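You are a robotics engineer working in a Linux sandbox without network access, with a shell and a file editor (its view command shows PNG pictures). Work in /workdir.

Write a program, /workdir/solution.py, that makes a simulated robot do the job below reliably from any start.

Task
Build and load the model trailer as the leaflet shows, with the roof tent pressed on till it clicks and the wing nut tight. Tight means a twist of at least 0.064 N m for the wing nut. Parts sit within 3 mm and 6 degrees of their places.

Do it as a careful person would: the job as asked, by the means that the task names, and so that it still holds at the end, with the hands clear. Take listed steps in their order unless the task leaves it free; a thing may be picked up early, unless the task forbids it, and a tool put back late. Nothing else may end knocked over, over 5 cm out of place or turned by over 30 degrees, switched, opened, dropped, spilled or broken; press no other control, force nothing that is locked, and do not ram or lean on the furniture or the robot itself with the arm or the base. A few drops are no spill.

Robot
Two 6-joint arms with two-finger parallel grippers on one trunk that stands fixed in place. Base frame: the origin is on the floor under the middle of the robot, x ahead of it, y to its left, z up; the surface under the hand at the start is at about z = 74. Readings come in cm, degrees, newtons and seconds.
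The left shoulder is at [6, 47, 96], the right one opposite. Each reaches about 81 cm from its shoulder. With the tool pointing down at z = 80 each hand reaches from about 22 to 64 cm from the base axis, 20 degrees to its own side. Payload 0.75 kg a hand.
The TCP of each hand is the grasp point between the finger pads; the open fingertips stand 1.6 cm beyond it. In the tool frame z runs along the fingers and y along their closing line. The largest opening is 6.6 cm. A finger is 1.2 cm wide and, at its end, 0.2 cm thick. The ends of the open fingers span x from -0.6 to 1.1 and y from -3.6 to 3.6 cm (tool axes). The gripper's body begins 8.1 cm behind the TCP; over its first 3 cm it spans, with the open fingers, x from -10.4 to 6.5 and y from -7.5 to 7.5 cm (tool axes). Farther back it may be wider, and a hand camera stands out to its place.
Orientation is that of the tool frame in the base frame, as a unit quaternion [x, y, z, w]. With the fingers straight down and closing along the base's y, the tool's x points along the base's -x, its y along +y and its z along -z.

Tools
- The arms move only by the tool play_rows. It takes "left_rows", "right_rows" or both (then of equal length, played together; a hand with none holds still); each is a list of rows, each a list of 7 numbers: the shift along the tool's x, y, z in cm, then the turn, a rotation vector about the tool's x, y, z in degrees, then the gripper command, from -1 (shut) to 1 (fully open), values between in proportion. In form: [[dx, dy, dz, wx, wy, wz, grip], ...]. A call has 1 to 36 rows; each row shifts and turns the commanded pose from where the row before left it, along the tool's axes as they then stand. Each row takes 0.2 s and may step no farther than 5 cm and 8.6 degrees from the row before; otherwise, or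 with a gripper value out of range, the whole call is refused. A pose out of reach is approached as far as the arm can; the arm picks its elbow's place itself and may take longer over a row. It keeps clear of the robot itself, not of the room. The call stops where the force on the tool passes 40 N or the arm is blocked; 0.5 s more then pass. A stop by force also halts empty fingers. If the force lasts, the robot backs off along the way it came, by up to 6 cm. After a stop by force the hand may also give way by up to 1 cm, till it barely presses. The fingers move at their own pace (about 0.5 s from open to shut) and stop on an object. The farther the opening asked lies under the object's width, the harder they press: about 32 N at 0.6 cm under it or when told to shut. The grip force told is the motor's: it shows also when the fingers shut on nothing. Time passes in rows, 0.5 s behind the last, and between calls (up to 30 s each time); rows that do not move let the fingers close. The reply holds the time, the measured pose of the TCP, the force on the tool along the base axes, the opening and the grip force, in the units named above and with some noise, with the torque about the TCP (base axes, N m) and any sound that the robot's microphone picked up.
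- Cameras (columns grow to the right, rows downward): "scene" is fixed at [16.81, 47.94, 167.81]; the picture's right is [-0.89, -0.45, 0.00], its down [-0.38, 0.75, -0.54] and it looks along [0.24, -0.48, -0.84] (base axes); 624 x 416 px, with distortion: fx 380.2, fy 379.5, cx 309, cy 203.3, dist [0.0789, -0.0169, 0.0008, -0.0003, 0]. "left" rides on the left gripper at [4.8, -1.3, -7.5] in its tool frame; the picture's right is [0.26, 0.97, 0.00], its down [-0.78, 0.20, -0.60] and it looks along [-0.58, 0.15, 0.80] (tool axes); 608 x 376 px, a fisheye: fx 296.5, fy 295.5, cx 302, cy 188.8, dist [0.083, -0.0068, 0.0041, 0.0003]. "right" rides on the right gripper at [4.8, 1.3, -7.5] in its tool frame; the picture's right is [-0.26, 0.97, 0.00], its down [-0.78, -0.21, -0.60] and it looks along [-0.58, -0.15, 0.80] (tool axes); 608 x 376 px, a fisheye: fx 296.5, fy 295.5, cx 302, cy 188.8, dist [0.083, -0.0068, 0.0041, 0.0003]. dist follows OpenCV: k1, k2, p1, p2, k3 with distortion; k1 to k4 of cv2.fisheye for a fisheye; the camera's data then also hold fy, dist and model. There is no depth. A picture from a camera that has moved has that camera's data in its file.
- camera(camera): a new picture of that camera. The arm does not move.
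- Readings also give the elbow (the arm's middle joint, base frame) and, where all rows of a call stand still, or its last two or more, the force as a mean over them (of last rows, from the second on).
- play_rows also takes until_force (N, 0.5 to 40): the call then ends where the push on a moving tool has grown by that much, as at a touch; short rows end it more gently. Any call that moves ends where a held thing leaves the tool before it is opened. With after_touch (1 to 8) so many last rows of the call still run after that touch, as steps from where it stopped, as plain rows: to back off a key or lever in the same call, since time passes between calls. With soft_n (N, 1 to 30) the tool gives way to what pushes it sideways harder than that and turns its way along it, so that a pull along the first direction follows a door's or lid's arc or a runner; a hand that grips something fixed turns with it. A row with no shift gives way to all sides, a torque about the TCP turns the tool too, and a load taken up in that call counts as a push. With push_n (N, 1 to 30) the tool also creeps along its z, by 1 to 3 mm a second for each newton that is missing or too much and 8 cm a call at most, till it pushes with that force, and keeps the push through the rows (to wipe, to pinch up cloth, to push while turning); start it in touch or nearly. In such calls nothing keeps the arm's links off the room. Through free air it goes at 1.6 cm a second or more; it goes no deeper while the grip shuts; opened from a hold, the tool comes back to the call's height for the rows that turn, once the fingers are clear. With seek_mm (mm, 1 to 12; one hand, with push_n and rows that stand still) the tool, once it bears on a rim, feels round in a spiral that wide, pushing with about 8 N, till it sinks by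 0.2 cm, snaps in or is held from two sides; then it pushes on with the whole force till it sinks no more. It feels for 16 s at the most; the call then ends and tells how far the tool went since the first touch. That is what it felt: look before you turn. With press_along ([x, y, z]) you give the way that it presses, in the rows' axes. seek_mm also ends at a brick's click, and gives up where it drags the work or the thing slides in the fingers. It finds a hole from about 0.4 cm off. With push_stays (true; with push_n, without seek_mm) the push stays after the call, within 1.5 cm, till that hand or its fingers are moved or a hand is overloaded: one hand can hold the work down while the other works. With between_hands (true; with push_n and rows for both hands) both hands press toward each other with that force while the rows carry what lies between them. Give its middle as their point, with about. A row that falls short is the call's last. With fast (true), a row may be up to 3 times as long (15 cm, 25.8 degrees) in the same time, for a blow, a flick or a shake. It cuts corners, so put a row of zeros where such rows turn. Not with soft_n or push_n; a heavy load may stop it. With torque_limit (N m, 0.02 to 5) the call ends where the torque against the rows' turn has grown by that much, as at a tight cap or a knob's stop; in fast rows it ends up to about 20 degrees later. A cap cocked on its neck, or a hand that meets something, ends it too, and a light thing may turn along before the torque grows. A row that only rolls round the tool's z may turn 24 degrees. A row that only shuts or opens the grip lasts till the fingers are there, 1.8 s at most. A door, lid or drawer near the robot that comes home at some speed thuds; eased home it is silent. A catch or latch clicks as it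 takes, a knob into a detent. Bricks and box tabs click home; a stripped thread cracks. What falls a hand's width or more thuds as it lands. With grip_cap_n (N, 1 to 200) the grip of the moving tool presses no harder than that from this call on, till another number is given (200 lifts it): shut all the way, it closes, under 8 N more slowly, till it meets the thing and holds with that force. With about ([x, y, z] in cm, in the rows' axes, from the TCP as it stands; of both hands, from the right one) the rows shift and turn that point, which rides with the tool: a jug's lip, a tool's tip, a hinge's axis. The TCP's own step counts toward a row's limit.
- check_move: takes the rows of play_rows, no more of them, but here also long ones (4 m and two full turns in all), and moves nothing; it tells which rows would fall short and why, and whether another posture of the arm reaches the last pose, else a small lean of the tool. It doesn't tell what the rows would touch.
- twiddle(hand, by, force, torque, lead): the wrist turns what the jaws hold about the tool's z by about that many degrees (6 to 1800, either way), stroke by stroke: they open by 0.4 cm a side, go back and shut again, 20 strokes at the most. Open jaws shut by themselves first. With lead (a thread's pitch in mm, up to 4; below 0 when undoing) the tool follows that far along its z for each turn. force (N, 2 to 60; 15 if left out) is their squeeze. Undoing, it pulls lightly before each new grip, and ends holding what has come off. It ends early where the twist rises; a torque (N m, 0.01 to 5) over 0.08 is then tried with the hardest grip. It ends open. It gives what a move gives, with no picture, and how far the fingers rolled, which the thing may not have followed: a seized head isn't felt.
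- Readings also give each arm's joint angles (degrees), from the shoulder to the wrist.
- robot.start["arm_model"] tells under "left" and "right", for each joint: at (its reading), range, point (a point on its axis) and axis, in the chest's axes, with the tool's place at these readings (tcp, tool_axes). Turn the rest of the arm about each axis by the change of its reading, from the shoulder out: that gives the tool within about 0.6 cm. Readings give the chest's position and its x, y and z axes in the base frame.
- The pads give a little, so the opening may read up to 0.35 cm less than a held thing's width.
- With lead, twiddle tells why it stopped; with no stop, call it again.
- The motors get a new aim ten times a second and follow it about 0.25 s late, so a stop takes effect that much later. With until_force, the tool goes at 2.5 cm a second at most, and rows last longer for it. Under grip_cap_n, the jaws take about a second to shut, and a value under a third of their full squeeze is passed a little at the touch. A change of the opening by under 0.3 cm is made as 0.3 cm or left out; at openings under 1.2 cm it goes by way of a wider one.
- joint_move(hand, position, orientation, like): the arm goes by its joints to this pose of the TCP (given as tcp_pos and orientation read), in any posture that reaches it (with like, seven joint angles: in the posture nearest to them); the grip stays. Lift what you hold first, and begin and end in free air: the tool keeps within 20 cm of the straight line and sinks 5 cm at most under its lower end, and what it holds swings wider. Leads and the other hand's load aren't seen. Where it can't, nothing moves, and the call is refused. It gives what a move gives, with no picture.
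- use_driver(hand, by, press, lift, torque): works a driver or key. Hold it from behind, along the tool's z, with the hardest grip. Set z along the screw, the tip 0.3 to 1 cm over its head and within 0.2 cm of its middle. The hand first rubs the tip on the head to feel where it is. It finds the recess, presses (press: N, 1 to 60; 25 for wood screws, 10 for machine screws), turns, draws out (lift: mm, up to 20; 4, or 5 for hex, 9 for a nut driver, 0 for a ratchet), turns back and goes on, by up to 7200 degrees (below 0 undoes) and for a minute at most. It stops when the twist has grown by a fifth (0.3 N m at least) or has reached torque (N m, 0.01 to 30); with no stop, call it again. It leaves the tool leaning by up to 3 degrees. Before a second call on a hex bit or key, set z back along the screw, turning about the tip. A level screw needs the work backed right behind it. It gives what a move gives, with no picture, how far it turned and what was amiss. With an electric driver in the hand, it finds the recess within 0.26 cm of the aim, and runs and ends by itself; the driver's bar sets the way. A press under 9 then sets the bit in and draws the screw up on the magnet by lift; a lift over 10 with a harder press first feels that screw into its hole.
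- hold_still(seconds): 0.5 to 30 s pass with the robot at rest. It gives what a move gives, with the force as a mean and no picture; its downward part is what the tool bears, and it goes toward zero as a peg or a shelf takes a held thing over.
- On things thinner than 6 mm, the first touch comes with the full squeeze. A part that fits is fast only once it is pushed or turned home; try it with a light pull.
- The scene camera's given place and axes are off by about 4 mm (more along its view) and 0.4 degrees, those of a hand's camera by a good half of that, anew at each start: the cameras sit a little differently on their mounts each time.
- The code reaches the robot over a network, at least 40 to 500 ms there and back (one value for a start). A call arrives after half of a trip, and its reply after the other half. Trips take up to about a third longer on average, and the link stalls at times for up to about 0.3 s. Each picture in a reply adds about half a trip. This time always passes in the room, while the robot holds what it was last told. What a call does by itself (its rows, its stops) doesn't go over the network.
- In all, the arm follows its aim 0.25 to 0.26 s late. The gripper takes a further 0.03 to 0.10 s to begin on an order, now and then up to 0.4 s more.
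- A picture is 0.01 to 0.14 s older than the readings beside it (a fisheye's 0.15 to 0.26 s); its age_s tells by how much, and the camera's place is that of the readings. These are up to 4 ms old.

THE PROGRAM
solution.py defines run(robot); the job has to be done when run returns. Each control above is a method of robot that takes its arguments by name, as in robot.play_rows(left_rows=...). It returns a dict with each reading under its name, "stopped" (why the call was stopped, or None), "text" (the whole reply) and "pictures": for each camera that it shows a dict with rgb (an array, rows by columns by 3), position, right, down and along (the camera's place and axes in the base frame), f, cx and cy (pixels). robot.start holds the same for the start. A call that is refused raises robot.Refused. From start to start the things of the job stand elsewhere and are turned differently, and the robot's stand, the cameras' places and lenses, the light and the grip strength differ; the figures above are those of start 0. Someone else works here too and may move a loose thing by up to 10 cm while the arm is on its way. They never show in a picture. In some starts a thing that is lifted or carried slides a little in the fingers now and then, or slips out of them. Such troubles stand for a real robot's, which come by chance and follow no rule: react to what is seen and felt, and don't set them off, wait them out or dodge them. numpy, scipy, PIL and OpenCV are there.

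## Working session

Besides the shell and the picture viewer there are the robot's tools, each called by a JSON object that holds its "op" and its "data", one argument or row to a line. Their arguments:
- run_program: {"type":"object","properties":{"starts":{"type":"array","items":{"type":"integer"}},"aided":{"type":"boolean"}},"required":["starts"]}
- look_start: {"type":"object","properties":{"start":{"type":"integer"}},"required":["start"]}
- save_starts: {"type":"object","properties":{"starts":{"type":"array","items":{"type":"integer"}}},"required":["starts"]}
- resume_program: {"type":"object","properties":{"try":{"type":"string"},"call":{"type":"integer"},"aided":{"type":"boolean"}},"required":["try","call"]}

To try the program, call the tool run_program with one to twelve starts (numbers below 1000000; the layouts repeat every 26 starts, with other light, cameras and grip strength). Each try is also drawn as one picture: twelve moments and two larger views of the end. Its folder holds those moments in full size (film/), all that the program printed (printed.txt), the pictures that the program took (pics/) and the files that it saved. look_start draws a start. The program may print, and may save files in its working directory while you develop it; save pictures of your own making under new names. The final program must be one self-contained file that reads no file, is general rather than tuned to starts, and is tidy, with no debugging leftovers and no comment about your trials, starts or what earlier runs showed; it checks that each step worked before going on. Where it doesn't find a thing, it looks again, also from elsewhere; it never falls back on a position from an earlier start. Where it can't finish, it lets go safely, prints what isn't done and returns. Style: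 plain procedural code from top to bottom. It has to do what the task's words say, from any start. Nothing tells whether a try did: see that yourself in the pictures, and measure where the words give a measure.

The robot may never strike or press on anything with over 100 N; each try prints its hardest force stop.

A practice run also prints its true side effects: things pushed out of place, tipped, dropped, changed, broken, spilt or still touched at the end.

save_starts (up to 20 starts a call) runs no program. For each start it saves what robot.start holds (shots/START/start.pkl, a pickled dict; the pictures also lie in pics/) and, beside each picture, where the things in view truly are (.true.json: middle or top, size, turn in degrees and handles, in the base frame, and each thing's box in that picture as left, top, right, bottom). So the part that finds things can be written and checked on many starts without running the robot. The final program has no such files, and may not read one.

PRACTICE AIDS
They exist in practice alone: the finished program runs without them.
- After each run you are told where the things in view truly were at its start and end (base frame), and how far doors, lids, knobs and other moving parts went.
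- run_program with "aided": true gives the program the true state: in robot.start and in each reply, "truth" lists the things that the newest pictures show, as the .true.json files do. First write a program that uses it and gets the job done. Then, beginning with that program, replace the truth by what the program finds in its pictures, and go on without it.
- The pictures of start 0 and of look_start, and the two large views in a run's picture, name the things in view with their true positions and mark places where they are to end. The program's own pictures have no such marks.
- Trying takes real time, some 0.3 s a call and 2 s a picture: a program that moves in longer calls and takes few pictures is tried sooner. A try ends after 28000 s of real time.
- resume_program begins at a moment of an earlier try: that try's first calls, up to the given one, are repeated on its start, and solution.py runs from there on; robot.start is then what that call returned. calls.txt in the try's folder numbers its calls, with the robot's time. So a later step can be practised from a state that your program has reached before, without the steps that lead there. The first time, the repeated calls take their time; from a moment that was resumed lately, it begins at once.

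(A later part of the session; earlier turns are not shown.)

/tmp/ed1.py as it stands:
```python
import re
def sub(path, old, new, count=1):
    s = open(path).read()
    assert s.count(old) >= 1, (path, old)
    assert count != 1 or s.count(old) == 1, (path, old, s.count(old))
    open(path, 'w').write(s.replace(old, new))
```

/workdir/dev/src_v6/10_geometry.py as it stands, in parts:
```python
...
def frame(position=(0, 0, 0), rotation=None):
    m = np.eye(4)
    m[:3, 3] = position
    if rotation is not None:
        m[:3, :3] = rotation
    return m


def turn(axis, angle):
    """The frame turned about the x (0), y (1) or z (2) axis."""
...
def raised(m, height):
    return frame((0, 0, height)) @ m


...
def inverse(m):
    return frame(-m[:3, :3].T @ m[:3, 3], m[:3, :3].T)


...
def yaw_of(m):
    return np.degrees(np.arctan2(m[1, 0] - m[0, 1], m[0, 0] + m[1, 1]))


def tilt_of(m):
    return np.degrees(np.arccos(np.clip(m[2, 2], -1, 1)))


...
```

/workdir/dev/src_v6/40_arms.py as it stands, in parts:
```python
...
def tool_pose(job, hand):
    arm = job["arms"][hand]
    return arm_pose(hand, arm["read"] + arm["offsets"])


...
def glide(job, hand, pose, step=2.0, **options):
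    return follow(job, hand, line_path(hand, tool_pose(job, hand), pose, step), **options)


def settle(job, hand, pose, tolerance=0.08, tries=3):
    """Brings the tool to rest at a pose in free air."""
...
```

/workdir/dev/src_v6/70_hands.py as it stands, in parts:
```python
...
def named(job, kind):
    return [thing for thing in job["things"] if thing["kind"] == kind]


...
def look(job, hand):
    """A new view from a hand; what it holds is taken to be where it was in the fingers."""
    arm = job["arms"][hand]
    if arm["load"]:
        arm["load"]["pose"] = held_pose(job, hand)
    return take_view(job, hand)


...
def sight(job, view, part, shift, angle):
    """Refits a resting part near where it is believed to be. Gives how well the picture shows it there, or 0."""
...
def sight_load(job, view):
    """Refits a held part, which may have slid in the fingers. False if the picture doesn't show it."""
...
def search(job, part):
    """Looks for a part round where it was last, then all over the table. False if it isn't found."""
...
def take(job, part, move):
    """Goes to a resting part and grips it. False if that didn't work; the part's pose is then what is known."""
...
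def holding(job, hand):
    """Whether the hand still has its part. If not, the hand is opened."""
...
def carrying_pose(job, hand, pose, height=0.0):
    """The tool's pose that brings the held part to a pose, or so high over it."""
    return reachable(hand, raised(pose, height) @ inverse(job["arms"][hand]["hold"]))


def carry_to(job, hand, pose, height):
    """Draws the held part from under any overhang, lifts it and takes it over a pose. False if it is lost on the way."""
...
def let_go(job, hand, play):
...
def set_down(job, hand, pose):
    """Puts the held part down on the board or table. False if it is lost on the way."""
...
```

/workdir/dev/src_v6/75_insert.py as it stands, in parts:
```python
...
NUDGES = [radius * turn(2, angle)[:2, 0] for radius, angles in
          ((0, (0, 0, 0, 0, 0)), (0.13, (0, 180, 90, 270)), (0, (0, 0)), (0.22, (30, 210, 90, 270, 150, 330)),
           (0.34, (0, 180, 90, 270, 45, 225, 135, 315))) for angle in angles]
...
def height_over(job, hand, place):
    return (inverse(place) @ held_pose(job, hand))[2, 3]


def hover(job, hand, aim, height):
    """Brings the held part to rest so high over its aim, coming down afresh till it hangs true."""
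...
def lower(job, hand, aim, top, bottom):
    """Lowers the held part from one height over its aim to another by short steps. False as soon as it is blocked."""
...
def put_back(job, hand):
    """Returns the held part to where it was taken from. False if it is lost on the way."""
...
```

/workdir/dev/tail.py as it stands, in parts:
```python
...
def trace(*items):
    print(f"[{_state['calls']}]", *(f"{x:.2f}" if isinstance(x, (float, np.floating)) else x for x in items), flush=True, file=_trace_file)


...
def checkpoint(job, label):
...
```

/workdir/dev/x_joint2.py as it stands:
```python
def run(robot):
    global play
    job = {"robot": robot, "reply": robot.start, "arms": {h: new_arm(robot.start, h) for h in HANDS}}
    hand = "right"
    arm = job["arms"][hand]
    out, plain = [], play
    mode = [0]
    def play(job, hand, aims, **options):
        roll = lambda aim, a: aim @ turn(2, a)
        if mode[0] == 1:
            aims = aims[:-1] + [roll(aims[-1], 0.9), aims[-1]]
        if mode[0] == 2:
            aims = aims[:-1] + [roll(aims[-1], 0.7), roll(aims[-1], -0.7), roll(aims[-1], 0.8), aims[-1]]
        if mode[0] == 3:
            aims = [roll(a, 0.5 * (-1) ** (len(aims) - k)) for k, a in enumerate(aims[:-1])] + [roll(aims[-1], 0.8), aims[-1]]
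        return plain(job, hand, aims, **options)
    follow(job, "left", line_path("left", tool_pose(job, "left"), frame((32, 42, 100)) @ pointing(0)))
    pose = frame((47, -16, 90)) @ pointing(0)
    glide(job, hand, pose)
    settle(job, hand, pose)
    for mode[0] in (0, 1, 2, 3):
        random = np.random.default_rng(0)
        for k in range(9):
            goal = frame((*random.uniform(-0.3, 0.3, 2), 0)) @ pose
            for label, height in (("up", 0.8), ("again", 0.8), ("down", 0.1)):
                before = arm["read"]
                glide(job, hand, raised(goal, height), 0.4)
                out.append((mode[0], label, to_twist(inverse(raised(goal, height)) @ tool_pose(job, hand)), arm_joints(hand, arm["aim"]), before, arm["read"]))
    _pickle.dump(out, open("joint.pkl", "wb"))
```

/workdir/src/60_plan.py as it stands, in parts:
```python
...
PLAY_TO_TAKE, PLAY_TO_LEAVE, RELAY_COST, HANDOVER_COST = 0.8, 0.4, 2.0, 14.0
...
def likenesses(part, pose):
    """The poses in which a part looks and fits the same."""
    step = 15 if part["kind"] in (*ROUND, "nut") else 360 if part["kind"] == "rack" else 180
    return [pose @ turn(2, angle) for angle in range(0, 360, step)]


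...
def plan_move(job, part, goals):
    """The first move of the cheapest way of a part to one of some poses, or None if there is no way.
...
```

```bash
cd /workdir; for r in 023_start112 024_start118 026_start148; do echo == $r; awk '/CHECKPOINT 15 /,/CHECKPOINT 16 /' runs/$r/trace.txt | grep -E "over|in\?|seated|MISSED|POST|NOTE|lowered" | cut -c1-130 | tail -$([ $r = 026_start148 ] && echo 42 || echo 9); done; grep -n "HOLDERS =" -A 6 src/55_find.py; cat dev/x_drop.py | head -60; cat dev/tail.py
```

```text
== 023_start112
[795]   in? 0.15 3.00 [ 0.14  0.01  2.95 -0.51 -0.84  0.14]
[795]   MISSED wheel 1 False
[800]   over 3.48 [-0.09 -0.11  3.6  -0.75 -0.09 -0.08]
[806]   lowered 2.83 [-0.04 -0.08  2.94 -0.19 -0.06 -0.17] [1.2, 0.7, 2.5]
[807]   lowered 2.34 [ 0.04  0.12  2.46 -0.04 -0.27  0.06] [0.4, 0.6, 3.0]
[808]   lowered 1.84 [ 0.01  0.05  1.91  0.05 -0.15  0.18] [1.3, 1.2, 2.5]
[809]   lowered 1.34 [ 0.14  0.03  1.83 -0.15 -0.76 -0.03] [2.8, 3.5, 12.4]
[811]   in? 0.04 1.92 [-0.04 -0.    1.86 -0.28 -1.26 -0.1 ]
[817]   seated? 0.09 0.06 [-0.01  0.08  0.04 -0.14  0.48 -0.  ]
== 024_start118
[972]   in? 0.12 1.98 [ 0.04  0.12  1.9   1.46 -0.94  0.02]
[972]   MISSED wheel 1 False
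[977]   over 2.35 [-0.04  0.09  2.23  1.15  1.17 -0.12]
[979]   lowered 1.73 [ 0.05  0.06  2.06  0.12 -0.18 -0.09] [7.9, 7.5, 0.9]
[980]   lowered 1.26 [-0.06  0.02  1.4   0.05 -0.24  0.15] [-0.9, -1.0, 1.8]
[981]   lowered 0.79 [ 0.06  0.07  1.04  0.28 -0.46  0.07] [1.1, 2.0, 3.6]
[982]   lowered 0.32 [ 0.04  0.09  0.82  0.31 -0.47  0.01] [0.6, 1.2, 5.9]
[984]   in? 0.19 1.00 [ 0.1  -0.16  0.87 -2.64 -1.24 -0.04]
[990]   seated? 0.83 0.07 [-0.06  0.04 -0.02  0.27  0.35 -0.  ]
== 026_start148
[1076]   lowered 2.84 [-0.01  0.02  2.84 -0.06 -0.01  0.21] [1.2, 0.3, 2.9]
[1077]   lowered 2.35 [ 0.    0.15  2.38 -0.1  -0.14  0.16] [1.6, 0.2, 2.7]
[1078]   over 2.35 [-0.04  0.15  2.35 -0.16 -0.07  0.06]
[1083]   lowered 1.73 [-0.01  0.11  1.78  0.27 -0.26  0.09] [-1.3, -0.5, 2.3]
[1084]   lowered 1.26 [ 0.04  0.15  1.72 -0.02 -0.51  0.32] [-0.9, 1.4, 10.3]
[1085]   in? 0.18 1.79 [-0.01  0.17  1.75 -0.21 -0.81  0.37]
[1085]   MISSED wheel 1 False
[1087]   POST 7 6.10 0.007132190684587583 [-0.   -0.97 -0.26] 18.19
[1092]   over 2.35 [ 0.06 -0.02  2.45 -3.48 -1.88 -0.06]
[1098]   lowered 1.73 [ 0.09  0.19  1.93  0.13 -0.17  0.35] [0.4, 0.9, 4.5]
[1099]   lowered 1.26 [ 0.06  0.43  1.89  0.38 -0.47  0.63] [-1.6, 1.4, 13.1]
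[1101]   in? 0.11 1.94 [ 0.08  0.    1.92 -0.09 -0.55  0.77]
[1101]   MISSED wheel 1 False
[1106]   over 2.35 [ 0.03  0.09  2.37  0.18 -0.04  0.33]
[1115]   lowered 1.73 [ 0.11  0.12  1.94  0.09 -0.43 -0.02] [-0.4, 0.4, 4.3]
[1116]   lowered 1.26 [ 0.15  0.18  1.95  0.29 -0.81  0.22] [0.2, 1.7, 14.5]
[1118]   in? 0.09 1.97 [ 0.07  0.03  1.91  0.42 -1.06  0.19]
[1118]   MISSED wheel 1 False
[1122]   over 2.35 [ 0.06  0.02  2.38 -0.17 -0.17  0.01]
[1125]   lowered 1.73 [-0.01  0.03  1.87 -0.09  0.11  0.1 ] [1.8, 0.2, 4.0]
[1126]   lowered 1.26 [ 0.05  0.09  1.85  0.2  -0.41 -0.33] [-0.4, 2.0, 12.6]
[1128]   in? 0.08 1.91 [ 0.03  0.06  1.89  0.38 -0.36 -0.23]
[1128]   MISSED wheel 1 False
[1132]   POST 7 7.46 0.36130959404441454 [-0.23 -0.86 -0.45] 17.87
[1137]   over 2.35 [-0.03  0.16  2.29  2.51  1.15  0.15]
[1146]   lowered 1.73 [ 0.02 -0.01  1.89 -0.04 -0.08  0.04] [-2.1, -1.5, 3.2]
[1147]   lowered 1.26 [ 0.02  0.1   1.84 -0.16 -0.36  0.22] [-1.2, 1.4, 9.4]
[1149]   in? 0.14 1.89 [ 0.    0.14  1.85  0.66 -0.44  0.14]
[1149]   MISSED wheel 1 False
[1154]   over 2.35 [ 0.    0.13  2.31  0.05 -0.61  0.32]
[1162]   lowered 1.73 [ 0.01  0.08  1.89 -0.03 -0.17  0.33] [0.8, 2.5, 7.0]
[1163]   lowered 1.26 [ 0.01  0.19  1.85  0.18 -0.41  0.27] [-5.0, -0.4, 11.1]
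[1165]   in? 0.14 2.05 [ 0.05  0.11  1.9  -1.91 -2.44  0.25]
[1165]   MISSED wheel 1 False
[1170]   over 2.35 [ 0.14  0.24  2.51 -0.56 -0.32 -0.1 ]
[1172]   lowered 1.73 [ 0.02  0.03  1.85  0.22 -0.21 -0.16] [0.5, -0.1, 3.1]
[1173]   lowered 1.26 [ 0.04 -0.04  1.5   0.04 -0.23 -0.08] [-0.4, 1.0, 2.4]
[1174]   lowered 0.79 [ 0.08 -0.03  1.08 -0.03 -0.23 -0.1 ] [-1.2, 1.1, 3.6]
[1175]   lowered 0.32 [ 0.08  0.03  0.52  0.17 -0.23  0.04] [0.6, 1.7, 3.4]
[1176]   lowered -0.15 [ 0.09  0.07  0.1   0.26 -0.26  0.04] [0.0, 1.1, 3.5]
[1178]   in? 0.14 0.25 [0.05 0.12 0.04 4.66 0.86 0.25]
[1184]   seated? 0.82 0.03 [-0.01 -0.    0.01  0.32  0.37 -0.  ]
325:HOLDERS = {"side 1": (-12.5, -10.05, 1.33, 90), "side 2": (-12.5, 10.95, 1.33, 90), "end 1": (-13, -27.55, 1.33, 90),
326-           "end 2": (-8, -27.55, 1.33, 90), "hoop 1": (-3, -25.54, 1.33, 90), "hoop 2": (1.8, -25.54, 1.33, 90),
327-           "rack 1": (10.53, -29.05, 1.08, 0)}
328-SEARCH_ORDER = ("tank", "chest", "can", "bottle", "mudguard", "wheel", "cooler", "tent", "side", "end", "hoop", "rack", "nut")
329-
330-
331-def sightings_in(job, view, shapes, known, slack):
# ---- dev: forced drops ----
import os as _os
_START = int(_os.getcwd().split("start")[-1])
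_SETS = {0: [0, 1, 2, 3, 4, 5, 7], 1: [8, 9, 10, 11, 12], 2: [12, 13, 14, 15, 16, 17]}
_pending = {"kind": None}
_travel = travel
_rng = np.random.default_rng(_START)


def travel(job, hand, goal):
    arm = job["arms"][hand]
    if not (arm["load"] and arm["load"]["kind"] == _pending["kind"]):
        return _travel(job, hand, goal)
    _pending["kind"] = None
    if not job["arms"][other_hand(hand)]["parked"]:
        park(job, other_hand(hand))
    arm["parked"] = False
    path = travel_path(job, hand, goal)
    follow(job, hand, path[:max(1, int(len(path) * _rng.uniform(0.15, 1.05)))])
    trace("FORCED DROP", arm["load"]["name"], held_pose(job, hand)[:3, 3])
    set_opening(job, hand, min(WIDE_OPEN, arm["held"] + 1.2))
    set_opening(job, hand, 0)
    return False


def build(job):
    stage = None
    for number in _SETS[_START % 3]:
        checkpoint(job, number)
        now = max(k for k in STAGES if k <= number)
        if now != stage:
            stage = now
            stand = best_stand(job, job["home"], STEPS[now:STAGES[now]], STEPS[STAGES[now]:])
            if stand is not None:
                draw_trailer(job, stand)
        _pending["kind"] = None if number == 0 else STEPS[number][0]
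        done = fit_part(job, *STEPS[number])
        trace("RESULT", number, STEPS[number][0], done)
        print(number, STEPS[number][0], done, end="; ")
        for hand in HANDS:
            if holding(job, hand):
                put_back(job, hand)
        if not done and number in (12, 13, 14, 15) and _START % 3 == 2:
            break
        if not done:
            for part in named(job, STEPS[number][0]):
                if part["seat"] is None and (part["name"] not in HOLDERS or not in_holder(job, part)) and part["kind"] in ("side", "end"):
                    part["kind"] = part["kind"]
                    _bad.append(part["name"])
    checkpoint(job, 18)


_bad = []
_named = named


def named(job, kind):
    return [thing for thing in _named(job, kind) if thing["name"] not in _bad] or _named(job, kind)


# ---- development harness (not part of the final program) ----
import pickle as _pickle, time as _time, traceback as _traceback
np.set_printoptions(suppress=True, linewidth=220, precision=2)
_state = {"calls": 0, "t0": _time.time(), "robot": 0.0}


_trace_file = open("trace.txt", "a")


def trace(*items):
    print(f"[{_state['calls']}]", *(f"{x:.2f}" if isinstance(x, (float, np.floating)) else x for x in items), flush=True, file=_trace_file)


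def _slim(reply):
    out = dict(reply)
    out["pictures"] = {k: {a: b for a, b in p.items() if a != "rgb"} for k, p in (reply.get("pictures") or {}).items()}
    return out


class _Log:
    def __init__(self, robot):
        self.robot, self.start, self.Refused = robot, robot.start, robot.Refused
        self.file = open("log.pkl", "wb")
        _pickle.dump(("start", {}, _slim(robot.start)), self.file)

    def __getattr__(self, name):
        def call(**arguments):
            t = _time.time()
            reply = getattr(self.robot, name)(**arguments)
            _state["robot"] += _time.time() - t
            _state["calls"] += 1
            _pickle.dump((name, arguments, {**_slim(reply), "real": _time.time() - t}), self.file)
            self.file.flush()
            if reply["stopped"] or "out of reach" in reply["text"] or "ound" in reply["text"].replace("round", ""):
                trace("NOTE", name, [line for line in reply["text"].split("\n") if not line.startswith(("left", "right", "chest", "time"))])
            return reply
        return call


def shown(view, shape, fit, label):
    with open("fits.pkl", "ab") as f:
        _pickle.dump({"call": _state["calls"], "label": label, "by": view["by"], "camera": view["camera"], "tool": view["tool"], "width": view["width"],
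                      "pose": fit["pose"], "match": fit["match"], "count": fit["count"],
                      "things": {t["name"]: (t["pose"], t["seat"]) for t in _state["job"]["things"]}}, f)


_new_job = new_job


def new_job(robot):
    _state["job"] = _new_job(robot)
    return _state["job"]


def checkpoint(job, label):
    kept = {k: v for k, v in job.items() if k not in ("robot", "gripper", "things", "board", "trailer", "reply", "lenses")}
    kept["arms"] = {h: {**a, "load": a["load"] and a["load"]["name"]} for h, a in job["arms"].items()}
    kept["poses"] = {t["name"]: (t["pose"], t["seat"]) for t in job["things"]}
    kept["label"] = label
    with open(f"ck_{_state['calls']}.pkl", "wb") as f:
        _pickle.dump(kept, f)
    trace("CHECKPOINT", label, "time", job["reply"]["time"], "real", _time.time() - _state["t0"])


_run = run


def run(robot):
    print("began", _time.strftime("%H:%M:%S"))
    try:
        _run(_Log(robot))
    except Exception:
        print(_traceback.format_exc()[-400:]); trace(_traceback.format_exc())
    print("ended", _time.strftime("%H:%M:%S"), "calls", _state["calls"], "real", round(_time.time() - _state["t0"]), "in robot", round(_state["robot"]), "cpu", round(_time.process_time()))


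def resumed(robot, run, call):
    """the job as it stood after this call of an earlier try"""
    import glob
    d = "/workdir/runs/" + run
    log = []
    with open(d + "/log.pkl", "rb") as f:
        while True:
            try: log.append(_pickle.load(f))
            except EOFError: break
    n = max(k for k in (int(p.split("_")[-1][:-4]) for p in glob.glob(d + "/ck_*.pkl")) if k <= call)
    kept = _pickle.load(open(f"{d}/ck_{n}.pkl", "rb"))
    global measure_mount
    measure_mount, start = lambda *a: None, robot.start
    robot.start = {**log[0][2]}
    job = new_job(robot)
    robot.start = start
    for p in job["lenses"].values():
        p["rgb"] = np.zeros((376, 608, 3), np.uint8)
    poses = kept.pop("poses")
    job.update(kept)
    for t in job["things"]:
        t["pose"], t["seat"] = poses[t["name"]]
    for a in job["arms"].values():
        a["load"] = a["load"] and next(t for t in job["things"] if t["name"] == a["load"])
    for name, k, reply in log[1:call + 1]:
        if name != "camera":
            job["reply"] = reply
    for name, k, reply in log[n + 1:call + 1]:
        if name != "camera":
            for h in HANDS:
                for row in k.get(h + "_rows", []):
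                    job["arms"][h]["aim"] = job["arms"][h]["aim"] @ from_twist(np.array(row[:6]))
                    job["arms"][h]["opening"] = 3.3 * (row[6] + 1)
            note_reply(job, reply)
    if call > n:
        with open(d + "/fits.pkl", "rb") as f:
            while True:
                try: fit = _pickle.load(f)
                except EOFError: break
                if n < fit["call"] <= call:
                    for t in job["things"]:
                        t["pose"], t["seat"] = fit["things"][t["name"]]
                        if fit["label"] == "load " + t["name"]:
                            job["arms"][fit["by"]].update(load=t, hold=inverse(fit["tool"]) @ fit["pose"], held=fit["width"], parked=False)
                    job["arms"][fit["by"]]["parked"] = False
    return job
```

```bash
cd /workdir; cat > dev/x_wheel.py <<'E'
# ---- dev: wheel on the stud of the rack in its holder ----
import os as _os
_START = int(_os.getcwd().split("start")[-1])
_rng = np.random.default_rng(_START)


def build(job):
    wheel, rack = named(job, "wheel")[0], named(job, "rack")[0]
    stud, on = frame((0, -5.22, 0.42)), False

    def both(hand):
        view = look(job, hand)
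        sight_load(job, view)
        sight(job, view, rack, 0.1, 1)

    def seen(hand):
        view = look(job, hand)
        sight(job, view, rack, 0.1, 1)
        fits = []
        for h in (0, 1.0, 1.9):
            wheel["pose"] = raised(rack["pose"] @ stud, h)
            fits.append((sight(job, view, wheel, 0.2, 6), wheel["pose"]))
        match, wheel["pose"] = max(fits, key=lambda fit: fit[0])
        local = inverse(rack["pose"] @ stud) @ wheel["pose"]
        return match, local[:3, 3], tilt_of(local)

    for trial in range(7):
        checkpoint(job, trial)
        move = plan_move(job, wheel, likenesses(wheel, rack["pose"] @ stud))
        if move is None:
            trace("NO PLAN")
            break
        if not take(job, wheel, move):
            continue
        hand = move["hand"]
        if move["then"] != "seat":
            set_down(job, hand, move["goal"])
            continue
        local = stud @ turn(2, yaw_of(inverse(rack["pose"]) @ move["goal"]))
        if on:
            glide(job, hand, raised(tool_pose(job, hand), 2.2), 0.5, free=False)
        if not carry_to(job, hand, rack["pose"] @ local, 4.8):
            search(job, wheel)
            continue
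        both(hand)
        for nudge in NUDGES[3:]:
            settle(job, hand, carrying_pose(job, hand, rack["pose"] @ local, 3.5), 0.1, 2)
            both(hand)
            if lower(job, hand, rack["pose"] @ local @ frame((*nudge, 0)), 3.33, 2.35):
                break
            trace("MISSED top")
        else:
            put_back(job, hand)
            continue
        off = _rng.choice([0.15, 0.3]) * turn(2, _rng.uniform(0, 360))[:3, 0]
        aim = rack["pose"] @ local @ frame((*nudge, 0)) @ frame(off)
        for height in (2.2, 1.73, 1.26):
            glide(job, hand, carrying_pose(job, hand, aim, height), 0.3, free=False)
        force = job["reply"][hand + "_wrist_force"]
        both(hand)
        before = inverse(rack["pose"] @ local) @ wheel["pose"]
        let_go(job, hand, PLAY_TO_LEAVE)
        on = True
        trace("RESULT", off[:2], force, "before", before[:3, 3], tilt_of(before), "after", *seen(hand))
    checkpoint(job, 18)
E
cat build.py; python3 build.py dev/x_wheel.py
```

```text
"""build.py [final] [extra files...]: joins src/ into solution.py"""
import glob, re, sys
final = 'final' in sys.argv
text = ''.join(open(f).read().rstrip() + '\n\n\n' for f in sorted(glob.glob('/workdir/src/*.py')))
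if final:
    text = ''.join(l for l in text.splitlines(True) if not re.match(r'\s*(trace|checkpoint|shown)\(', l)).rstrip() + '\n'
else:
    text += ''.join(open(f).read() + '\n\n' for f in sys.argv[1:]) + open('/workdir/dev/tail.py').read()
compile(text, 'solution.py', 'exec')
open('/workdir/solution.py', 'w').write(text)
print(len(text.splitlines()), 'lines')
2766 lines
```

{"op": "run_program", "data": {
  "starts": [152,153,154,155,156,157]
}}

```text
start 152: the program ran to its end; ended at 659 s after 446 calls; force stops 0; side effects: none; picture: runs/027_start152/film.png
truly, at the start (base frame, cm): model water tank middle [57.0, 35.2, 76.8], turned -90.0 degrees; model cool box middle [66.8, 26.4, 75.7], turned -7.0 degrees; model tool chest middle [57.0, 20.4, 76.4], turned -90.0 degrees; model gas bottle middle [49.0, 23.2, 77.1], turned -90.0 degrees; model fuel can middle [30.7, 40.9, 76.7], turned 67.0 degrees; model mudguard middle [46.5, 39.6, 75.6], turned -23.0 degrees; long side panel middle [33.5, 9.2, 77.0], turned -90.0 degrees; short end panel middle [38.0, -29.3, 77.0], turned -90.0 degrees; rack hoop middle [47.8, -27.3, 79.8], turned -90.0 degrees; model fuel can middle [49.0, 28.9, 77.1], turned -90.0 degrees; model mudguard middle [28.4, 27.2, 75.6], turned 99.0 degrees; long side panel middle [33.5, -11.8, 77.0], turned -90.0 degrees; short end panel middle [33.0, -29.3, 77.0], turned -90.0 degrees; rack hoop middle [43.0, -27.3, 79.8], turned -90.0 degrees; roof rack middle [56.5, -30.8, 77.6], turned -90.0 degrees; trailer spare wheel middle [40.5, 22.7, 76.1], turned -90.0 degrees
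truly, at the end (base frame, cm): model water tank middle [57.0, 35.2, 76.8], turned -90.0 degrees; model cool box middle [66.8, 26.4, 75.7], turned -7.0 degrees; model tool chest middle [57.0, 20.4, 76.4], turned -90.0 degrees; model gas bottle middle [49.0, 23.2, 77.1], turned -90.0 degrees; model fuel can middle [30.7, 40.9, 76.7], turned 67.0 degrees; model mudguard middle [46.5, 39.6, 75.6], turned -23.0 degrees; long side panel middle [33.5, 9.2, 77.0], turned -90.0 degrees; short end panel middle [38.0, -29.3, 77.0], turned -90.0 degrees; rack hoop middle [47.8, -27.3, 79.8], turned -90.0 degrees; model fuel can middle [49.0, 28.9, 77.1], turned -90.0 degrees; model mudguard middle [28.4, 27.2, 75.6], turned 99.0 degrees; long side panel middle [33.5, -11.8, 77.0], turned -90.0 degrees; short end panel middle [33.0, -29.3, 77.0], turned -90.0 degrees; rack hoop middle [43.0, -27.3, 79.8], turned -90.0 degrees; roof rack middle [56.7, -30.9, 77.6], turned -94.0 degrees; trailer spare wheel middle [56.4, -36.1, 77.5], turned 155.0 degrees
began 17:02:51
Not done: mudguard, mudguard, tank, cooler, chest, can, can, bottle, side, side, end, end, hoop, hoop, rack, wheel, tent, nut
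ended 17:14:38 calls 446 real 707 in robot 602 cpu 75

start 153: the program ran to its end; ended at 846 s after 486 calls; force stops 0; side effects: none; picture: runs/027_start153/film.png
truly, at the start (base frame, cm): model water tank middle [69.3, 24.6, 76.6], turned 138.0 degrees; model cool box middle [70.4, 15.7, 76.2], turned 72.0 degrees; model tool chest middle [62.0, 10.4, 76.4], turned -90.0 degrees; model gas bottle middle [47.1, 32.1, 76.2], turned 84.0 degrees; model fuel can middle [52.2, 28.6, 77.1], turned -49.0 degrees; model mudguard middle [46.5, 22.7, 76.0], turned -90.0 degrees; long side panel middle [38.5, -0.8, 77.0], turned -90.0 degrees; short end panel middle [43.0, -39.3, 77.0], turned -90.0 degrees; rack hoop middle [52.8, -37.3, 79.8], turned -90.0 degrees; model fuel can middle [54.0, 18.9, 77.1], turned -90.0 degrees; model mudguard middle [38.1, 28.0, 75.6], turned -70.0 degrees; long side panel middle [38.5, -21.8, 77.0], turned -90.0 degrees; short end panel middle [38.0, -39.3, 77.0], turned -90.0 degrees; rack hoop middle [48.0, -37.3, 79.8], turned -90.0 degrees; roof rack middle [61.5, -40.8, 77.6], turned -90.0 degrees; trailer spare wheel middle [45.5, 12.7, 76.1], turned -90.0 degrees
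truly, at the end (base frame, cm): model water tank middle [69.3, 24.6, 76.6], turned 138.0 degrees; model cool box middle [70.4, 15.7, 76.2], turned 72.0 degrees; model tool chest middle [62.0, 10.4, 76.4], turned -90.0 degrees; model fuel can middle [52.2, 28.6, 77.1], turned -49.0 degrees; model mudguard middle [46.5, 22.7, 76.0], turned -90.0 degrees; long side panel middle [38.5, -0.8, 77.0], turned -90.0 degrees; short end panel middle [43.0, -39.3, 77.0], turned -90.0 degrees; rack hoop middle [52.8, -37.3, 79.8], turned -90.0 degrees; model fuel can middle [54.0, 18.9, 77.1], turned -90.0 degrees; model mudguard middle [38.1, 28.0, 75.6], turned -70.0 degrees; long side panel middle [38.5, -21.8, 77.0], turned -90.0 degrees; short end panel middle [38.0, -39.3, 77.0], turned -90.0 degrees; rack hoop middle [48.0, -37.3, 79.8], turned -90.0 degrees; roof rack middle [62.5, -40.9, 77.6], turned -88.0 degrees; trailer spare wheel middle [62.8, -46.2, 79.4], turned 165.0 degrees; wing nut middle [35.4, 16.1, 75.7], turned -134.0 degrees
began 17:02:22
Not done: mudguard, mudguard, tank, cooler, chest, can, can, bottle, side, side, end, end, hoop, hoop, rack, wheel, tent, nut
ended 17:16:48 calls 486 real 866 in robot 744 cpu 79

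start 154: the program ran to its end; ended at 454 s after 295 calls; force stops 0; side effects: none; picture: runs/027_start154/film.png
truly, at the start (base frame, cm): model water tank middle [66.8, 33.0, 75.9], turned 123.0 degrees; model cool box middle [57.0, 27.7, 76.6], turned -90.0 degrees; model tool chest middle [57.0, 20.4, 76.4], turned -90.0 degrees; model gas bottle middle [49.0, 23.2, 77.1], turned -90.0 degrees; model fuel can middle [49.0, 35.7, 77.1], turned -90.0 degrees; model mudguard middle [46.3, 42.0, 75.1], turned 12.0 degrees; long side panel middle [33.5, 9.2, 77.0], turned -90.0 degrees; short end panel middle [38.0, -29.3, 77.0], turned -90.0 degrees; rack hoop middle [47.8, -27.3, 79.8], turned -90.0 degrees; model fuel can middle [49.0, 28.9, 77.1], turned -90.0 degrees; model mudguard middle [33.5, 40.1, 75.6], turned 20.0 degrees; long side panel middle [33.5, -11.8, 77.0], turned -90.0 degrees; short end panel middle [33.0, -29.3, 77.0], turned -90.0 degrees; rack hoop middle [43.0, -27.3, 79.8], turned -90.0 degrees; roof rack middle [56.5, -30.8, 77.6], turned -90.0 degrees; trailer spare wheel middle [30.8, 25.0, 76.1], turned -175.0 degrees
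truly, at the end (base frame, cm): model water tank middle [66.8, 33.0, 75.9], turned 123.0 degrees; model cool box middle [57.0, 27.7, 76.6], turned -90.0 degrees; model tool chest middle [57.0, 20.4, 76.4], turned -90.0 degrees; model fuel can middle [49.0, 35.7, 77.1], turned -90.0 degrees; model mudguard middle [46.3, 42.0, 75.1], turned 12.0 degrees; long side panel middle [33.5, 9.2, 77.0], turned -90.0 degrees; short end panel middle [38.0, -29.3, 77.0], turned -90.0 degrees; rack hoop middle [47.8, -27.3, 79.8], turned -90.0 degrees; model fuel can middle [49.0, 28.9, 77.1], turned -90.0 degrees; model mudguard middle [33.5, 40.1, 75.6], turned 20.0 degrees; long side panel middle [33.5, -11.8, 77.0], turned -90.0 degrees; short end panel middle [33.0, -29.3, 77.0], turned -90.0 degrees; rack hoop middle [43.0, -27.3, 79.8], turned -90.0 degrees; roof rack middle [57.2, -31.1, 77.6], turned -89.0 degrees; trailer spare wheel middle [57.3, -36.3, 79.4], turned 1.0 degrees; wing nut middle [31.7, 34.2, 75.7], turned -28.0 degrees
began 17:02:23
Not done: mudguard, mudguard, tank, cooler, chest, can, can, bottle, side, side, end, end, hoop, hoop, rack, wheel, tent, nut
ended 17:11:24 calls 295 real 541 in robot 434 cpu 67

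start 155: the program ran to its end; ended at 649 s after 420 calls; force stops 0; side effects: none; picture: runs/027_start155/film.png
truly, at the start (base frame, cm): model water tank middle [57.0, 35.2, 76.8], turned -90.0 degrees; model cool box middle [66.4, 28.1, 75.7], turned -88.0 degrees; model tool chest middle [57.0, 20.4, 76.4], turned -90.0 degrees; model gas bottle middle [26.5, 30.4, 75.1], turned 102.0 degrees; model fuel can middle [35.3, 42.2, 76.2], turned -94.0 degrees; model mudguard middle [41.5, 32.7, 76.0], turned -90.0 degrees; long side panel middle [33.5, 9.2, 77.0], turned -90.0 degrees; short end panel middle [38.0, -29.3, 77.0], turned -90.0 degrees; rack hoop middle [47.8, -27.3, 79.8], turned -90.0 degrees; model fuel can middle [48.8, 35.8, 77.1], turned 172.0 degrees; model mudguard middle [34.5, 32.7, 76.0], turned -90.0 degrees; long side panel middle [33.5, -11.8, 77.0], turned -90.0 degrees; short end panel middle [33.0, -29.3, 77.0], turned -90.0 degrees; rack hoop middle [43.0, -27.3, 79.8], turned -90.0 degrees; roof rack middle [56.5, -30.8, 77.6], turned -90.0 degrees; trailer spare wheel middle [40.5, 22.7, 76.1], turned -90.0 degrees
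truly, at the end (base frame, cm): model water tank middle [57.0, 35.2, 76.8], turned -90.0 degrees; model cool box middle [66.4, 28.1, 75.7], turned -88.0 degrees; model tool chest middle [57.0, 20.4, 76.4], turned -90.0 degrees; model gas bottle middle [26.5, 30.4, 75.1], turned 102.0 degrees; model fuel can middle [35.3, 42.2, 76.2], turned -94.0 degrees; model mudguard middle [41.5, 32.7, 76.0], turned -90.0 degrees; long side panel middle [33.5, 9.2, 77.0], turned -90.0 degrees; short end panel middle [38.0, -29.3, 77.0], turned -90.0 degrees; rack hoop middle [47.8, -27.3, 79.8], turned -90.0 degrees; model fuel can middle [48.8, 35.8, 77.1], turned 172.0 degrees; model mudguard middle [34.5, 32.7, 76.0], turned -90.0 degrees; long side panel middle [33.5, -11.8, 77.0], turned -90.0 degrees; short end panel middle [33.0, -29.3, 77.0], turned -90.0 degrees; rack hoop middle [43.0, -27.3, 79.8], turned -90.0 degrees; roof rack middle [56.4, -30.8, 77.6], turned -98.0 degrees; trailer spare wheel middle [56.5, -36.1, 78.5], turned -90.0 degrees
began 17:02:23
Not done: mudguard, mudguard, tank, cooler, chest, can, can, bottle, side, side, end, end, hoop, hoop, rack, wheel, tent, nut
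ended 17:14:17 calls 420 real 714 in robot 597 cpu 74

start 156: the program ran to its end; ended at 429 s after 242 calls; force stops 0; side effects: none; picture: runs/027_start156/film.png
truly, at the start (base frame, cm): model water tank middle [66.6, 27.2, 75.9], turned -46.0 degrees; model cool box middle [57.0, 22.7, 76.6], turned -90.0 degrees; model tool chest middle [57.0, 15.4, 76.4], turned -90.0 degrees; model gas bottle middle [34.8, 15.7, 77.1], turned -174.0 degrees; model fuel can middle [49.0, 30.7, 77.1], turned -90.0 degrees; model mudguard middle [48.5, 36.8, 75.1], turned -179.0 degrees; long side panel middle [33.5, 4.2, 77.0], turned -90.0 degrees; short end panel middle [38.0, -34.3, 77.0], turned -90.0 degrees; rack hoop middle [47.8, -32.3, 79.8], turned -90.0 degrees; model fuel can middle [49.0, 23.9, 77.1], turned -90.0 degrees; model mudguard middle [31.0, 33.2, 75.6], turned -7.0 degrees; long side panel middle [33.5, -16.8, 77.0], turned -90.0 degrees; short end panel middle [33.0, -34.3, 77.0], turned -90.0 degrees; rack hoop middle [43.0, -32.3, 79.8], turned -90.0 degrees; roof rack middle [56.5, -35.8, 77.6], turned -90.0 degrees; trailer spare wheel middle [40.5, 17.7, 76.1], turned -90.0 degrees
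truly, at the end (base frame, cm): model water tank middle [66.6, 27.2, 75.9], turned -46.0 degrees; model cool box middle [57.0, 22.7, 76.6], turned -90.0 degrees; model tool chest middle [57.0, 15.4, 76.4], turned -90.0 degrees; model gas bottle middle [34.8, 15.7, 77.1], turned -174.0 degrees; model fuel can middle [49.0, 30.7, 77.1], turned -90.0 degrees; model mudguard middle [48.5, 36.8, 75.1], turned -179.0 degrees; long side panel middle [33.5, 4.2, 77.0], turned -90.0 degrees; short end panel middle [38.0, -34.3, 77.0], turned -90.0 degrees; rack hoop middle [47.8, -32.3, 79.8], turned -90.0 degrees; model mudguard middle [31.0, 33.2, 75.6], turned -7.0 degrees; long side panel middle [33.5, -16.8, 77.0], turned -90.0 degrees; short end panel middle [33.0, -34.3, 77.0], turned -90.0 degrees; rack hoop middle [43.0, -32.3, 79.8], turned -90.0 degrees; roof rack middle [58.2, -35.7, 77.6], turned -88.0 degrees; trailer spare wheel middle [56.5, -39.3, 79.1], turned 92.0 degrees; wing nut middle [28.1, 26.8, 74.8], turned -44.0 degrees
began 17:02:23
Not done: mudguard, mudguard, tank, cooler, chest, can, can, bottle, side, side, end, end, hoop, hoop, rack, wheel, tent, nut
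ended 17:10:35 calls 242 real 493 in robot 393 cpu 71

start 157: the program ran to its end; ended at 490 s after 299 calls; force stops 0; side effects: none; picture: runs/027_start157/film.png
truly, at the start (base frame, cm): model water tank middle [64.6, 27.6, 76.5], turned 38.0 degrees; model cool box middle [57.0, 27.7, 76.6], turned -90.0 degrees; model tool chest middle [57.0, 20.4, 76.4], turned -90.0 degrees; model gas bottle middle [49.0, 23.2, 77.1], turned -90.0 degrees; model fuel can middle [43.6, 42.0, 76.2], turned -22.0 degrees; model mudguard middle [41.5, 32.7, 76.0], turned -90.0 degrees; long side panel middle [33.5, 9.2, 77.0], turned -90.0 degrees; short end panel middle [38.0, -29.3, 77.0], turned -90.0 degrees; rack hoop middle [47.8, -27.3, 79.8], turned -90.0 degrees; model fuel can middle [26.1, 26.3, 74.8], turned -123.0 degrees; model mudguard middle [32.4, 40.0, 75.6], turned -52.0 degrees; long side panel middle [33.5, -11.8, 77.0], turned -90.0 degrees; short end panel middle [33.0, -29.3, 77.0], turned -90.0 degrees; rack hoop middle [43.0, -27.3, 79.8], turned -90.0 degrees; roof rack middle [56.5, -30.8, 77.6], turned -90.0 degrees; trailer spare wheel middle [40.5, 22.7, 76.1], turned -90.0 degrees
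truly, at the end (base frame, cm): model water tank middle [64.6, 27.6, 76.5], turned 38.0 degrees; model cool box middle [57.0, 27.7, 76.6], turned -90.0 degrees; model tool chest middle [57.0, 20.4, 76.4], turned -90.0 degrees; model fuel can middle [43.6, 42.0, 76.2], turned -22.0 degrees; model mudguard middle [41.5, 32.7, 76.0], turned -90.0 degrees; long side panel middle [33.5, 9.2, 77.0], turned -90.0 degrees; short end panel middle [38.0, -29.3, 77.0], turned -90.0 degrees; rack hoop middle [47.8, -27.3, 79.8], turned -90.0 degrees; model mudguard middle [32.4, 40.0, 75.6], turned -52.0 degrees; long side panel middle [33.5, -11.8, 77.0], turned -90.0 degrees; short end panel middle [33.0, -29.3, 77.0], turned -90.0 degrees; rack hoop middle [43.0, -27.3, 79.8], turned -90.0 degrees; roof rack middle [56.3, -31.1, 77.6], turned -95.0 degrees; trailer spare wheel middle [55.9, -36.4, 77.5], turned 115.0 degrees; model roof tent middle [43.6, -42.4, 76.1], turned 165.0 degrees
began 17:02:50
Not done: mudguard, mudguard, tank, cooler, chest, can, can, bottle, side, side, end, end, hoop, hoop, rack, wheel, tent, nut
ended 17:11:50 calls 299 real 540 in robot 441 cpu 67
```

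```bash
cd /workdir; grep -E "RESULT|MISSED|NO PLAN|NO GRASP|FAILED|LOST" runs/027*/trace.txt | cut -c10-200 | sed 's/trace.txt://'
```

```text
start152/[94] RESULT [-0.02  0.3 ] [2.7, 0.5, 2.0] before [-0.04 -0.03  1.34] 0.93 after 0.68 [0.05 0.   0.13] 2.01
start152/[119] MISSED top
start152/[125] MISSED top
start152/[138] MISSED top
start152/[145] MISSED top
start152/[158] MISSED top
start152/[164] MISSED top
start152/[183] MISSED top
start152/[196] MISSED top
start152/[209] MISSED top
start152/[216] MISSED top
start152/[229] MISSED top
start152/[239] MISSED top
start152/[246] MISSED top
start152/[259] MISSED top
start152/[268] MISSED top
start152/[274] MISSED top
start152/[281] MISSED top
start152/[303] RESULT [0.14 0.05] [3.4, 0.0, 1.9] before [ 0.33 -0.22  1.61] 0.82 after 0.72 [ 0.23 -0.23  0.97] 1.51
start152/[333] RESULT [-0.14 -0.04] [1.8, 0.1, 1.9] before [-0.07  0.    1.33] 0.12 after 0.80 [0.11 0.14 0.91] 6.75
start152/[370] RESULT [ 0.07 -0.29] [-6.9, -1.1, 2.6] before [-0.1  -0.04  1.67] 0.98 after 0.80 [-0.03  0.05  0.04] 0.75
start152/[388] MISSED top
start152/[410] RESULT [-0.21  0.22] [-1.5, -1.2, 3.0] before [-0.02  0.06  1.33] 0.34 after 0.86 [-0.03  0.08  0.12] 1.29
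start152/[444] RESULT [-0.14  0.27] [0.5, -0.3, 2.5] before [-0.01  0.14  1.35] 0.79 after 0.88 [-0.06  0.11  0.1 ] 0.77
start153/[81] MISSED top
start153/[94] MISSED top
start153/[113] MISSED top
start153/[129] RESULT [-0.29 -0.08] [-6.6, -1.2, 0.6] before [-0.46 -0.18  1.16] 0.84 after 0.80 [-0.13  0.01 -0.09] 0.79
start153/[148] MISSED top
start153/[161] MISSED top
start153/[168] MISSED top
start153/[175] MISSED top
start153/[199] RESULT [0.23 0.19] [-9.0, -0.7, 0.7] before [-0.04  0.32  1.34] 0.66 after 0.73 [0.05 0.23 0.01] 2.22
start153/[220] MISSED top
start153/[227] MISSED top
start153/[243] MISSED top
start153/[249] MISSED top
start153/[256] MISSED top
start153/[272] MISSED top
start153/[297] RESULT [-0.11  0.1 ] [1.6, 0.2, 2.8] before [0.05 0.03 1.32] 0.51 after 0.74 [0.04 0.02 0.03] 1.83
start153/[324] MISSED top
start153/[331] MISSED top
start153/[341] MISSED top
start153/[354] MISSED top
start153/[361] MISSED top
start153/[377] RESULT [ 0.29 -0.09] [0.0, 1.0, 2.5] before [ 0.44 -0.25  1.36] 2.44 after 0.70 [-0.26 -0.34  0.92] 8.28
start153/[399] MISSED top
start153/[418] MISSED top
start153/[436] RESULT [-0.26 -0.15] [-0.9, 0.7, 3.1] before [-0.09 -0.27  1.35] 0.39 after 0.77 [ 0.39 -0.03  0.96] 5.79
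start153/[456] MISSED top
start153/[484] RESULT [ 0.13 -0.07] [-4.6, -0.1, 9.7] before [0.02 0.07 2.02] 0.84 after 0.87 [0.   0.06 1.92] 2.63
start154/[79] MISSED top
start154/[86] MISSED top
start154/[93] MISSED top
start154/[108] RESULT [-0.08 -0.13] [-0.5, -0.2, 1.3] before [0.02 0.11 1.34] 0.19 after 0.71 [ 0.03 -0.02 -0.04] 1.17
start154/[135] RESULT [0.08 0.29] [2.3, -0.5, 15.2] before [-0.02  0.14  2.01] 0.65 after 0.88 [0.03 0.15 1.94] 0.83
start154/[165] RESULT [ 0.25 -0.17] [-2.4, 0.1, 12.9] before [0.01 0.04 2.  ] 0.74 after 0.85 [0.03 0.06 1.92] 1.53
start154/[186] MISSED top
start154/[196] MISSED top
start154/[202] MISSED top
start154/[221] RESULT [0.13 0.07] [-9.3, -2.6, 7.9] before [-0.03  0.09  1.99] 0.82 after 0.84 [0.02 0.12 1.91] 1.21
start154/[253] RESULT [ 0.11 -0.11] [2.2, 1.3, 2.7] before [-0.06  0.04  1.46] 0.36 after 0.87 [-0.08  0.01  0.02] 2.13
start154/[293] RESULT [ 0.24 -0.18] [1.6, 1.0, 11.6] before [0.11 0.06 1.88] 0.73 after 0.80 [ 0.01 -0.03  1.94] 2.77
start155/[85] MISSED top
start155/[92] MISSED top
start155/[105] MISSED top
start155/[111] MISSED top
start155/[136] RESULT [ 0.07 -0.13] [-1.5, 0.0, 2.0] before [-0.08  0.12  1.41] 0.05 after 0.74 [ 0.01 -0.03  0.11] 1.76
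start155/[159] MISSED top
start155/[166] MISSED top
start155/[188] RESULT [-0.1   0.11] [-5.2, -1.3, 10.3] before [-0.02  0.17  2.04] 1.39 after 0.86 [-0.03  0.14  2.03] 0.51
start155/[216] RESULT [0.   0.15] [-1.3, -0.7, 2.8] before [0.09 0.06 1.42] 1.77 after 0.78 [-0.07  0.06  0.04] 0.71
start155/[257] RESULT [-0.05 -0.3 ] [-1.5, 0.1, 2.0] before [-0.2  -0.15  1.21] 0.46 after 0.76 [-0.1  -0.33  1.13] 2.25
start155/[287] MISSED top
start155/[297] MISSED top
start155/[310] MISSED top
start155/[317] MISSED top
start155/[323] MISSED top
start155/[333] MISSED top
start155/[349] MISSED top
start155/[356] MISSED top
start155/[363] MISSED top
start155/[372] MISSED top
start155/[391] RESULT [ 0.2  -0.22] [0.3, 0.7, 2.2] before [0.43 0.18 1.55] 0.72 after 0.76 [0.24 0.27 0.9 ] 10.26
start155/[418] RESULT [-0.09  0.12] [3.1, 0.1, 2.4] before [-0.01 -0.01  1.31] 0.46 after 0.75 [-0.15 -0.17  1.04] 6.33
start156/[85] RESULT [0.3  0.01] [-7.2, -1.8, 17.0] before [0.14 0.06 2.79] 1.87 after 0 [0. 0. 0.] 0.00
start156/[130] RESULT [0.12 0.09] [-0.5, -0.6, 2.7] before [0.02 0.13 1.5 ] 0.45 after 0.79 [0.87 0.13 0.03] 0.94
start156/[148] MISSED top
start156/[166] RESULT [-0.01  0.15] [0.8, -0.5, 7.9] before [0.09 0.28 1.57] 0.64 after 0.64 [-0.26  0.13  1.05] 4.96
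start156/[197] RESULT [ 0.01 -0.15] [0.5, 0.4, 1.8] before [ 0.17 -0.13  1.45] 4.26 after 0.89 [-0.03  0.07 -0.01] 0.44
start156/[221] MISSED top
start156/[240] RESULT [-0.03 -0.3 ] [-4.8, -0.3, 16.1] before [ 0.72 -0.06  2.75] 1.97 after 0 [0. 0. 0.] 0.00
start157/[86] MISSED top
start157/[102] RESULT [ 0.1  -0.11] [0.5, 1.0, 1.2] before [0.04 0.09 1.43] 1.21 after 0.73 [ 0.03  0.04 -0.06] 1.75
start157/[128] RESULT [-0.12  0.09] [-6.3, -0.9, 2.7] before [-0.08  0.1   1.24] 0.42 after 0.91 [-0.06  0.08  0.01] 0.53
start157/[160] MISSED top
start157/[167] MISSED top
start157/[174] MISSED top
start157/[196] RESULT [-0.07  0.13] [-2.4, -0.5, 2.3] before [-0.06  0.12  1.36] 0.72 after 0.87 [-0.05  0.1   0.  ] 0.54
start157/[220] MISSED top
start157/[239] RESULT [ 0.12 -0.09] [-7.0, -0.8, 1.7] before [0.01 0.09 1.31] 0.81 after 0.88 [-0.04  0.05  0.01] 0.70
start157/[270] RESULT [-0.03 -0.15] [1.1, 1.1, 1.2] before [-0.04  0.05  1.44] 0.56 after 0.90 [-0.03  0.03  0.03] 0.15
start157/[297] RESULT [ 0.1  -0.12] [0.0, -0.5, 1.9] before [-0.02  0.05  1.24] 0.30 after 0.89 [-0.03  0.03  0.02] 0.83
```

```bash
cd /workdir; python3 - <<'E'
exec(open('/tmp/ed1.py').read())
p='dev/x_wheel.py'
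s=open(p).read()
a=s.index("        for nudge in NUDGES[3:]:");b=s.index("        let_go(job, hand, PLAY_TO_LEAVE)")
s=s[:a]+'''        settle(job, hand, carrying_pose(job, hand, rack["pose"] @ local, 3.5), 0.1, 2)
        both(hand)
        aim = rack["pose"] @ local
        hover(job, hand, aim, 3.33)
        if not work_down(job, hand, aim, 2.45, SWAYS + [1.5 * s for s in SWAYS]):
            trace("MISSED top")
            glide(job, hand, raised(tool_pose(job, hand), 1.0), 0.5, free=False)
            put_back(job, hand)
            continue
        off = _rng.choice([0.15, 0.3]) * turn(2, _rng.uniform(0, 360))[:3, 0]
        both(hand)
        done = work_down(job, hand, rack["pose"] @ local @ frame(off), 0.3, SWAYS + [1.5 * s for s in SWAYS])
        force = done, job["reply"][hand + "_wrist_force"]
        both(hand)
        before = inverse(rack["pose"] @ local) @ wheel["pose"]
'''+s[b:]
s=s.replace("def build(job):",'''SWAYS = NUDGES[-8:]


def work_down(job, hand, aim, bottom, sways):
    sways, sway, height, log = iter(sways), np.zeros(2), height_over(job, hand, aim), []
    while sway is not None and height > bottom and holding(job, hand):
        glide(job, hand, carrying_pose(job, hand, aim @ frame((*sway, 0)), max(height - 0.55, -0.15)), 0.3, free=False)
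        last, height = height, height_over(job, hand, aim)
        sway = next(sways, None) if last - height < 0.12 else sway / 2
        log.append(f"{height:.2f}/{job['reply'][hand + '_wrist_force'][2]:.0f}" + "*" * (last - height < 0.12))
    trace("WORK", *log)
    return height <= bottom


def build(job):''').replace("range(7)","range(9)")
open(p,'w').write(s)
E
python3 build.py dev/x_wheel.py
```

```text
2779 lines
```

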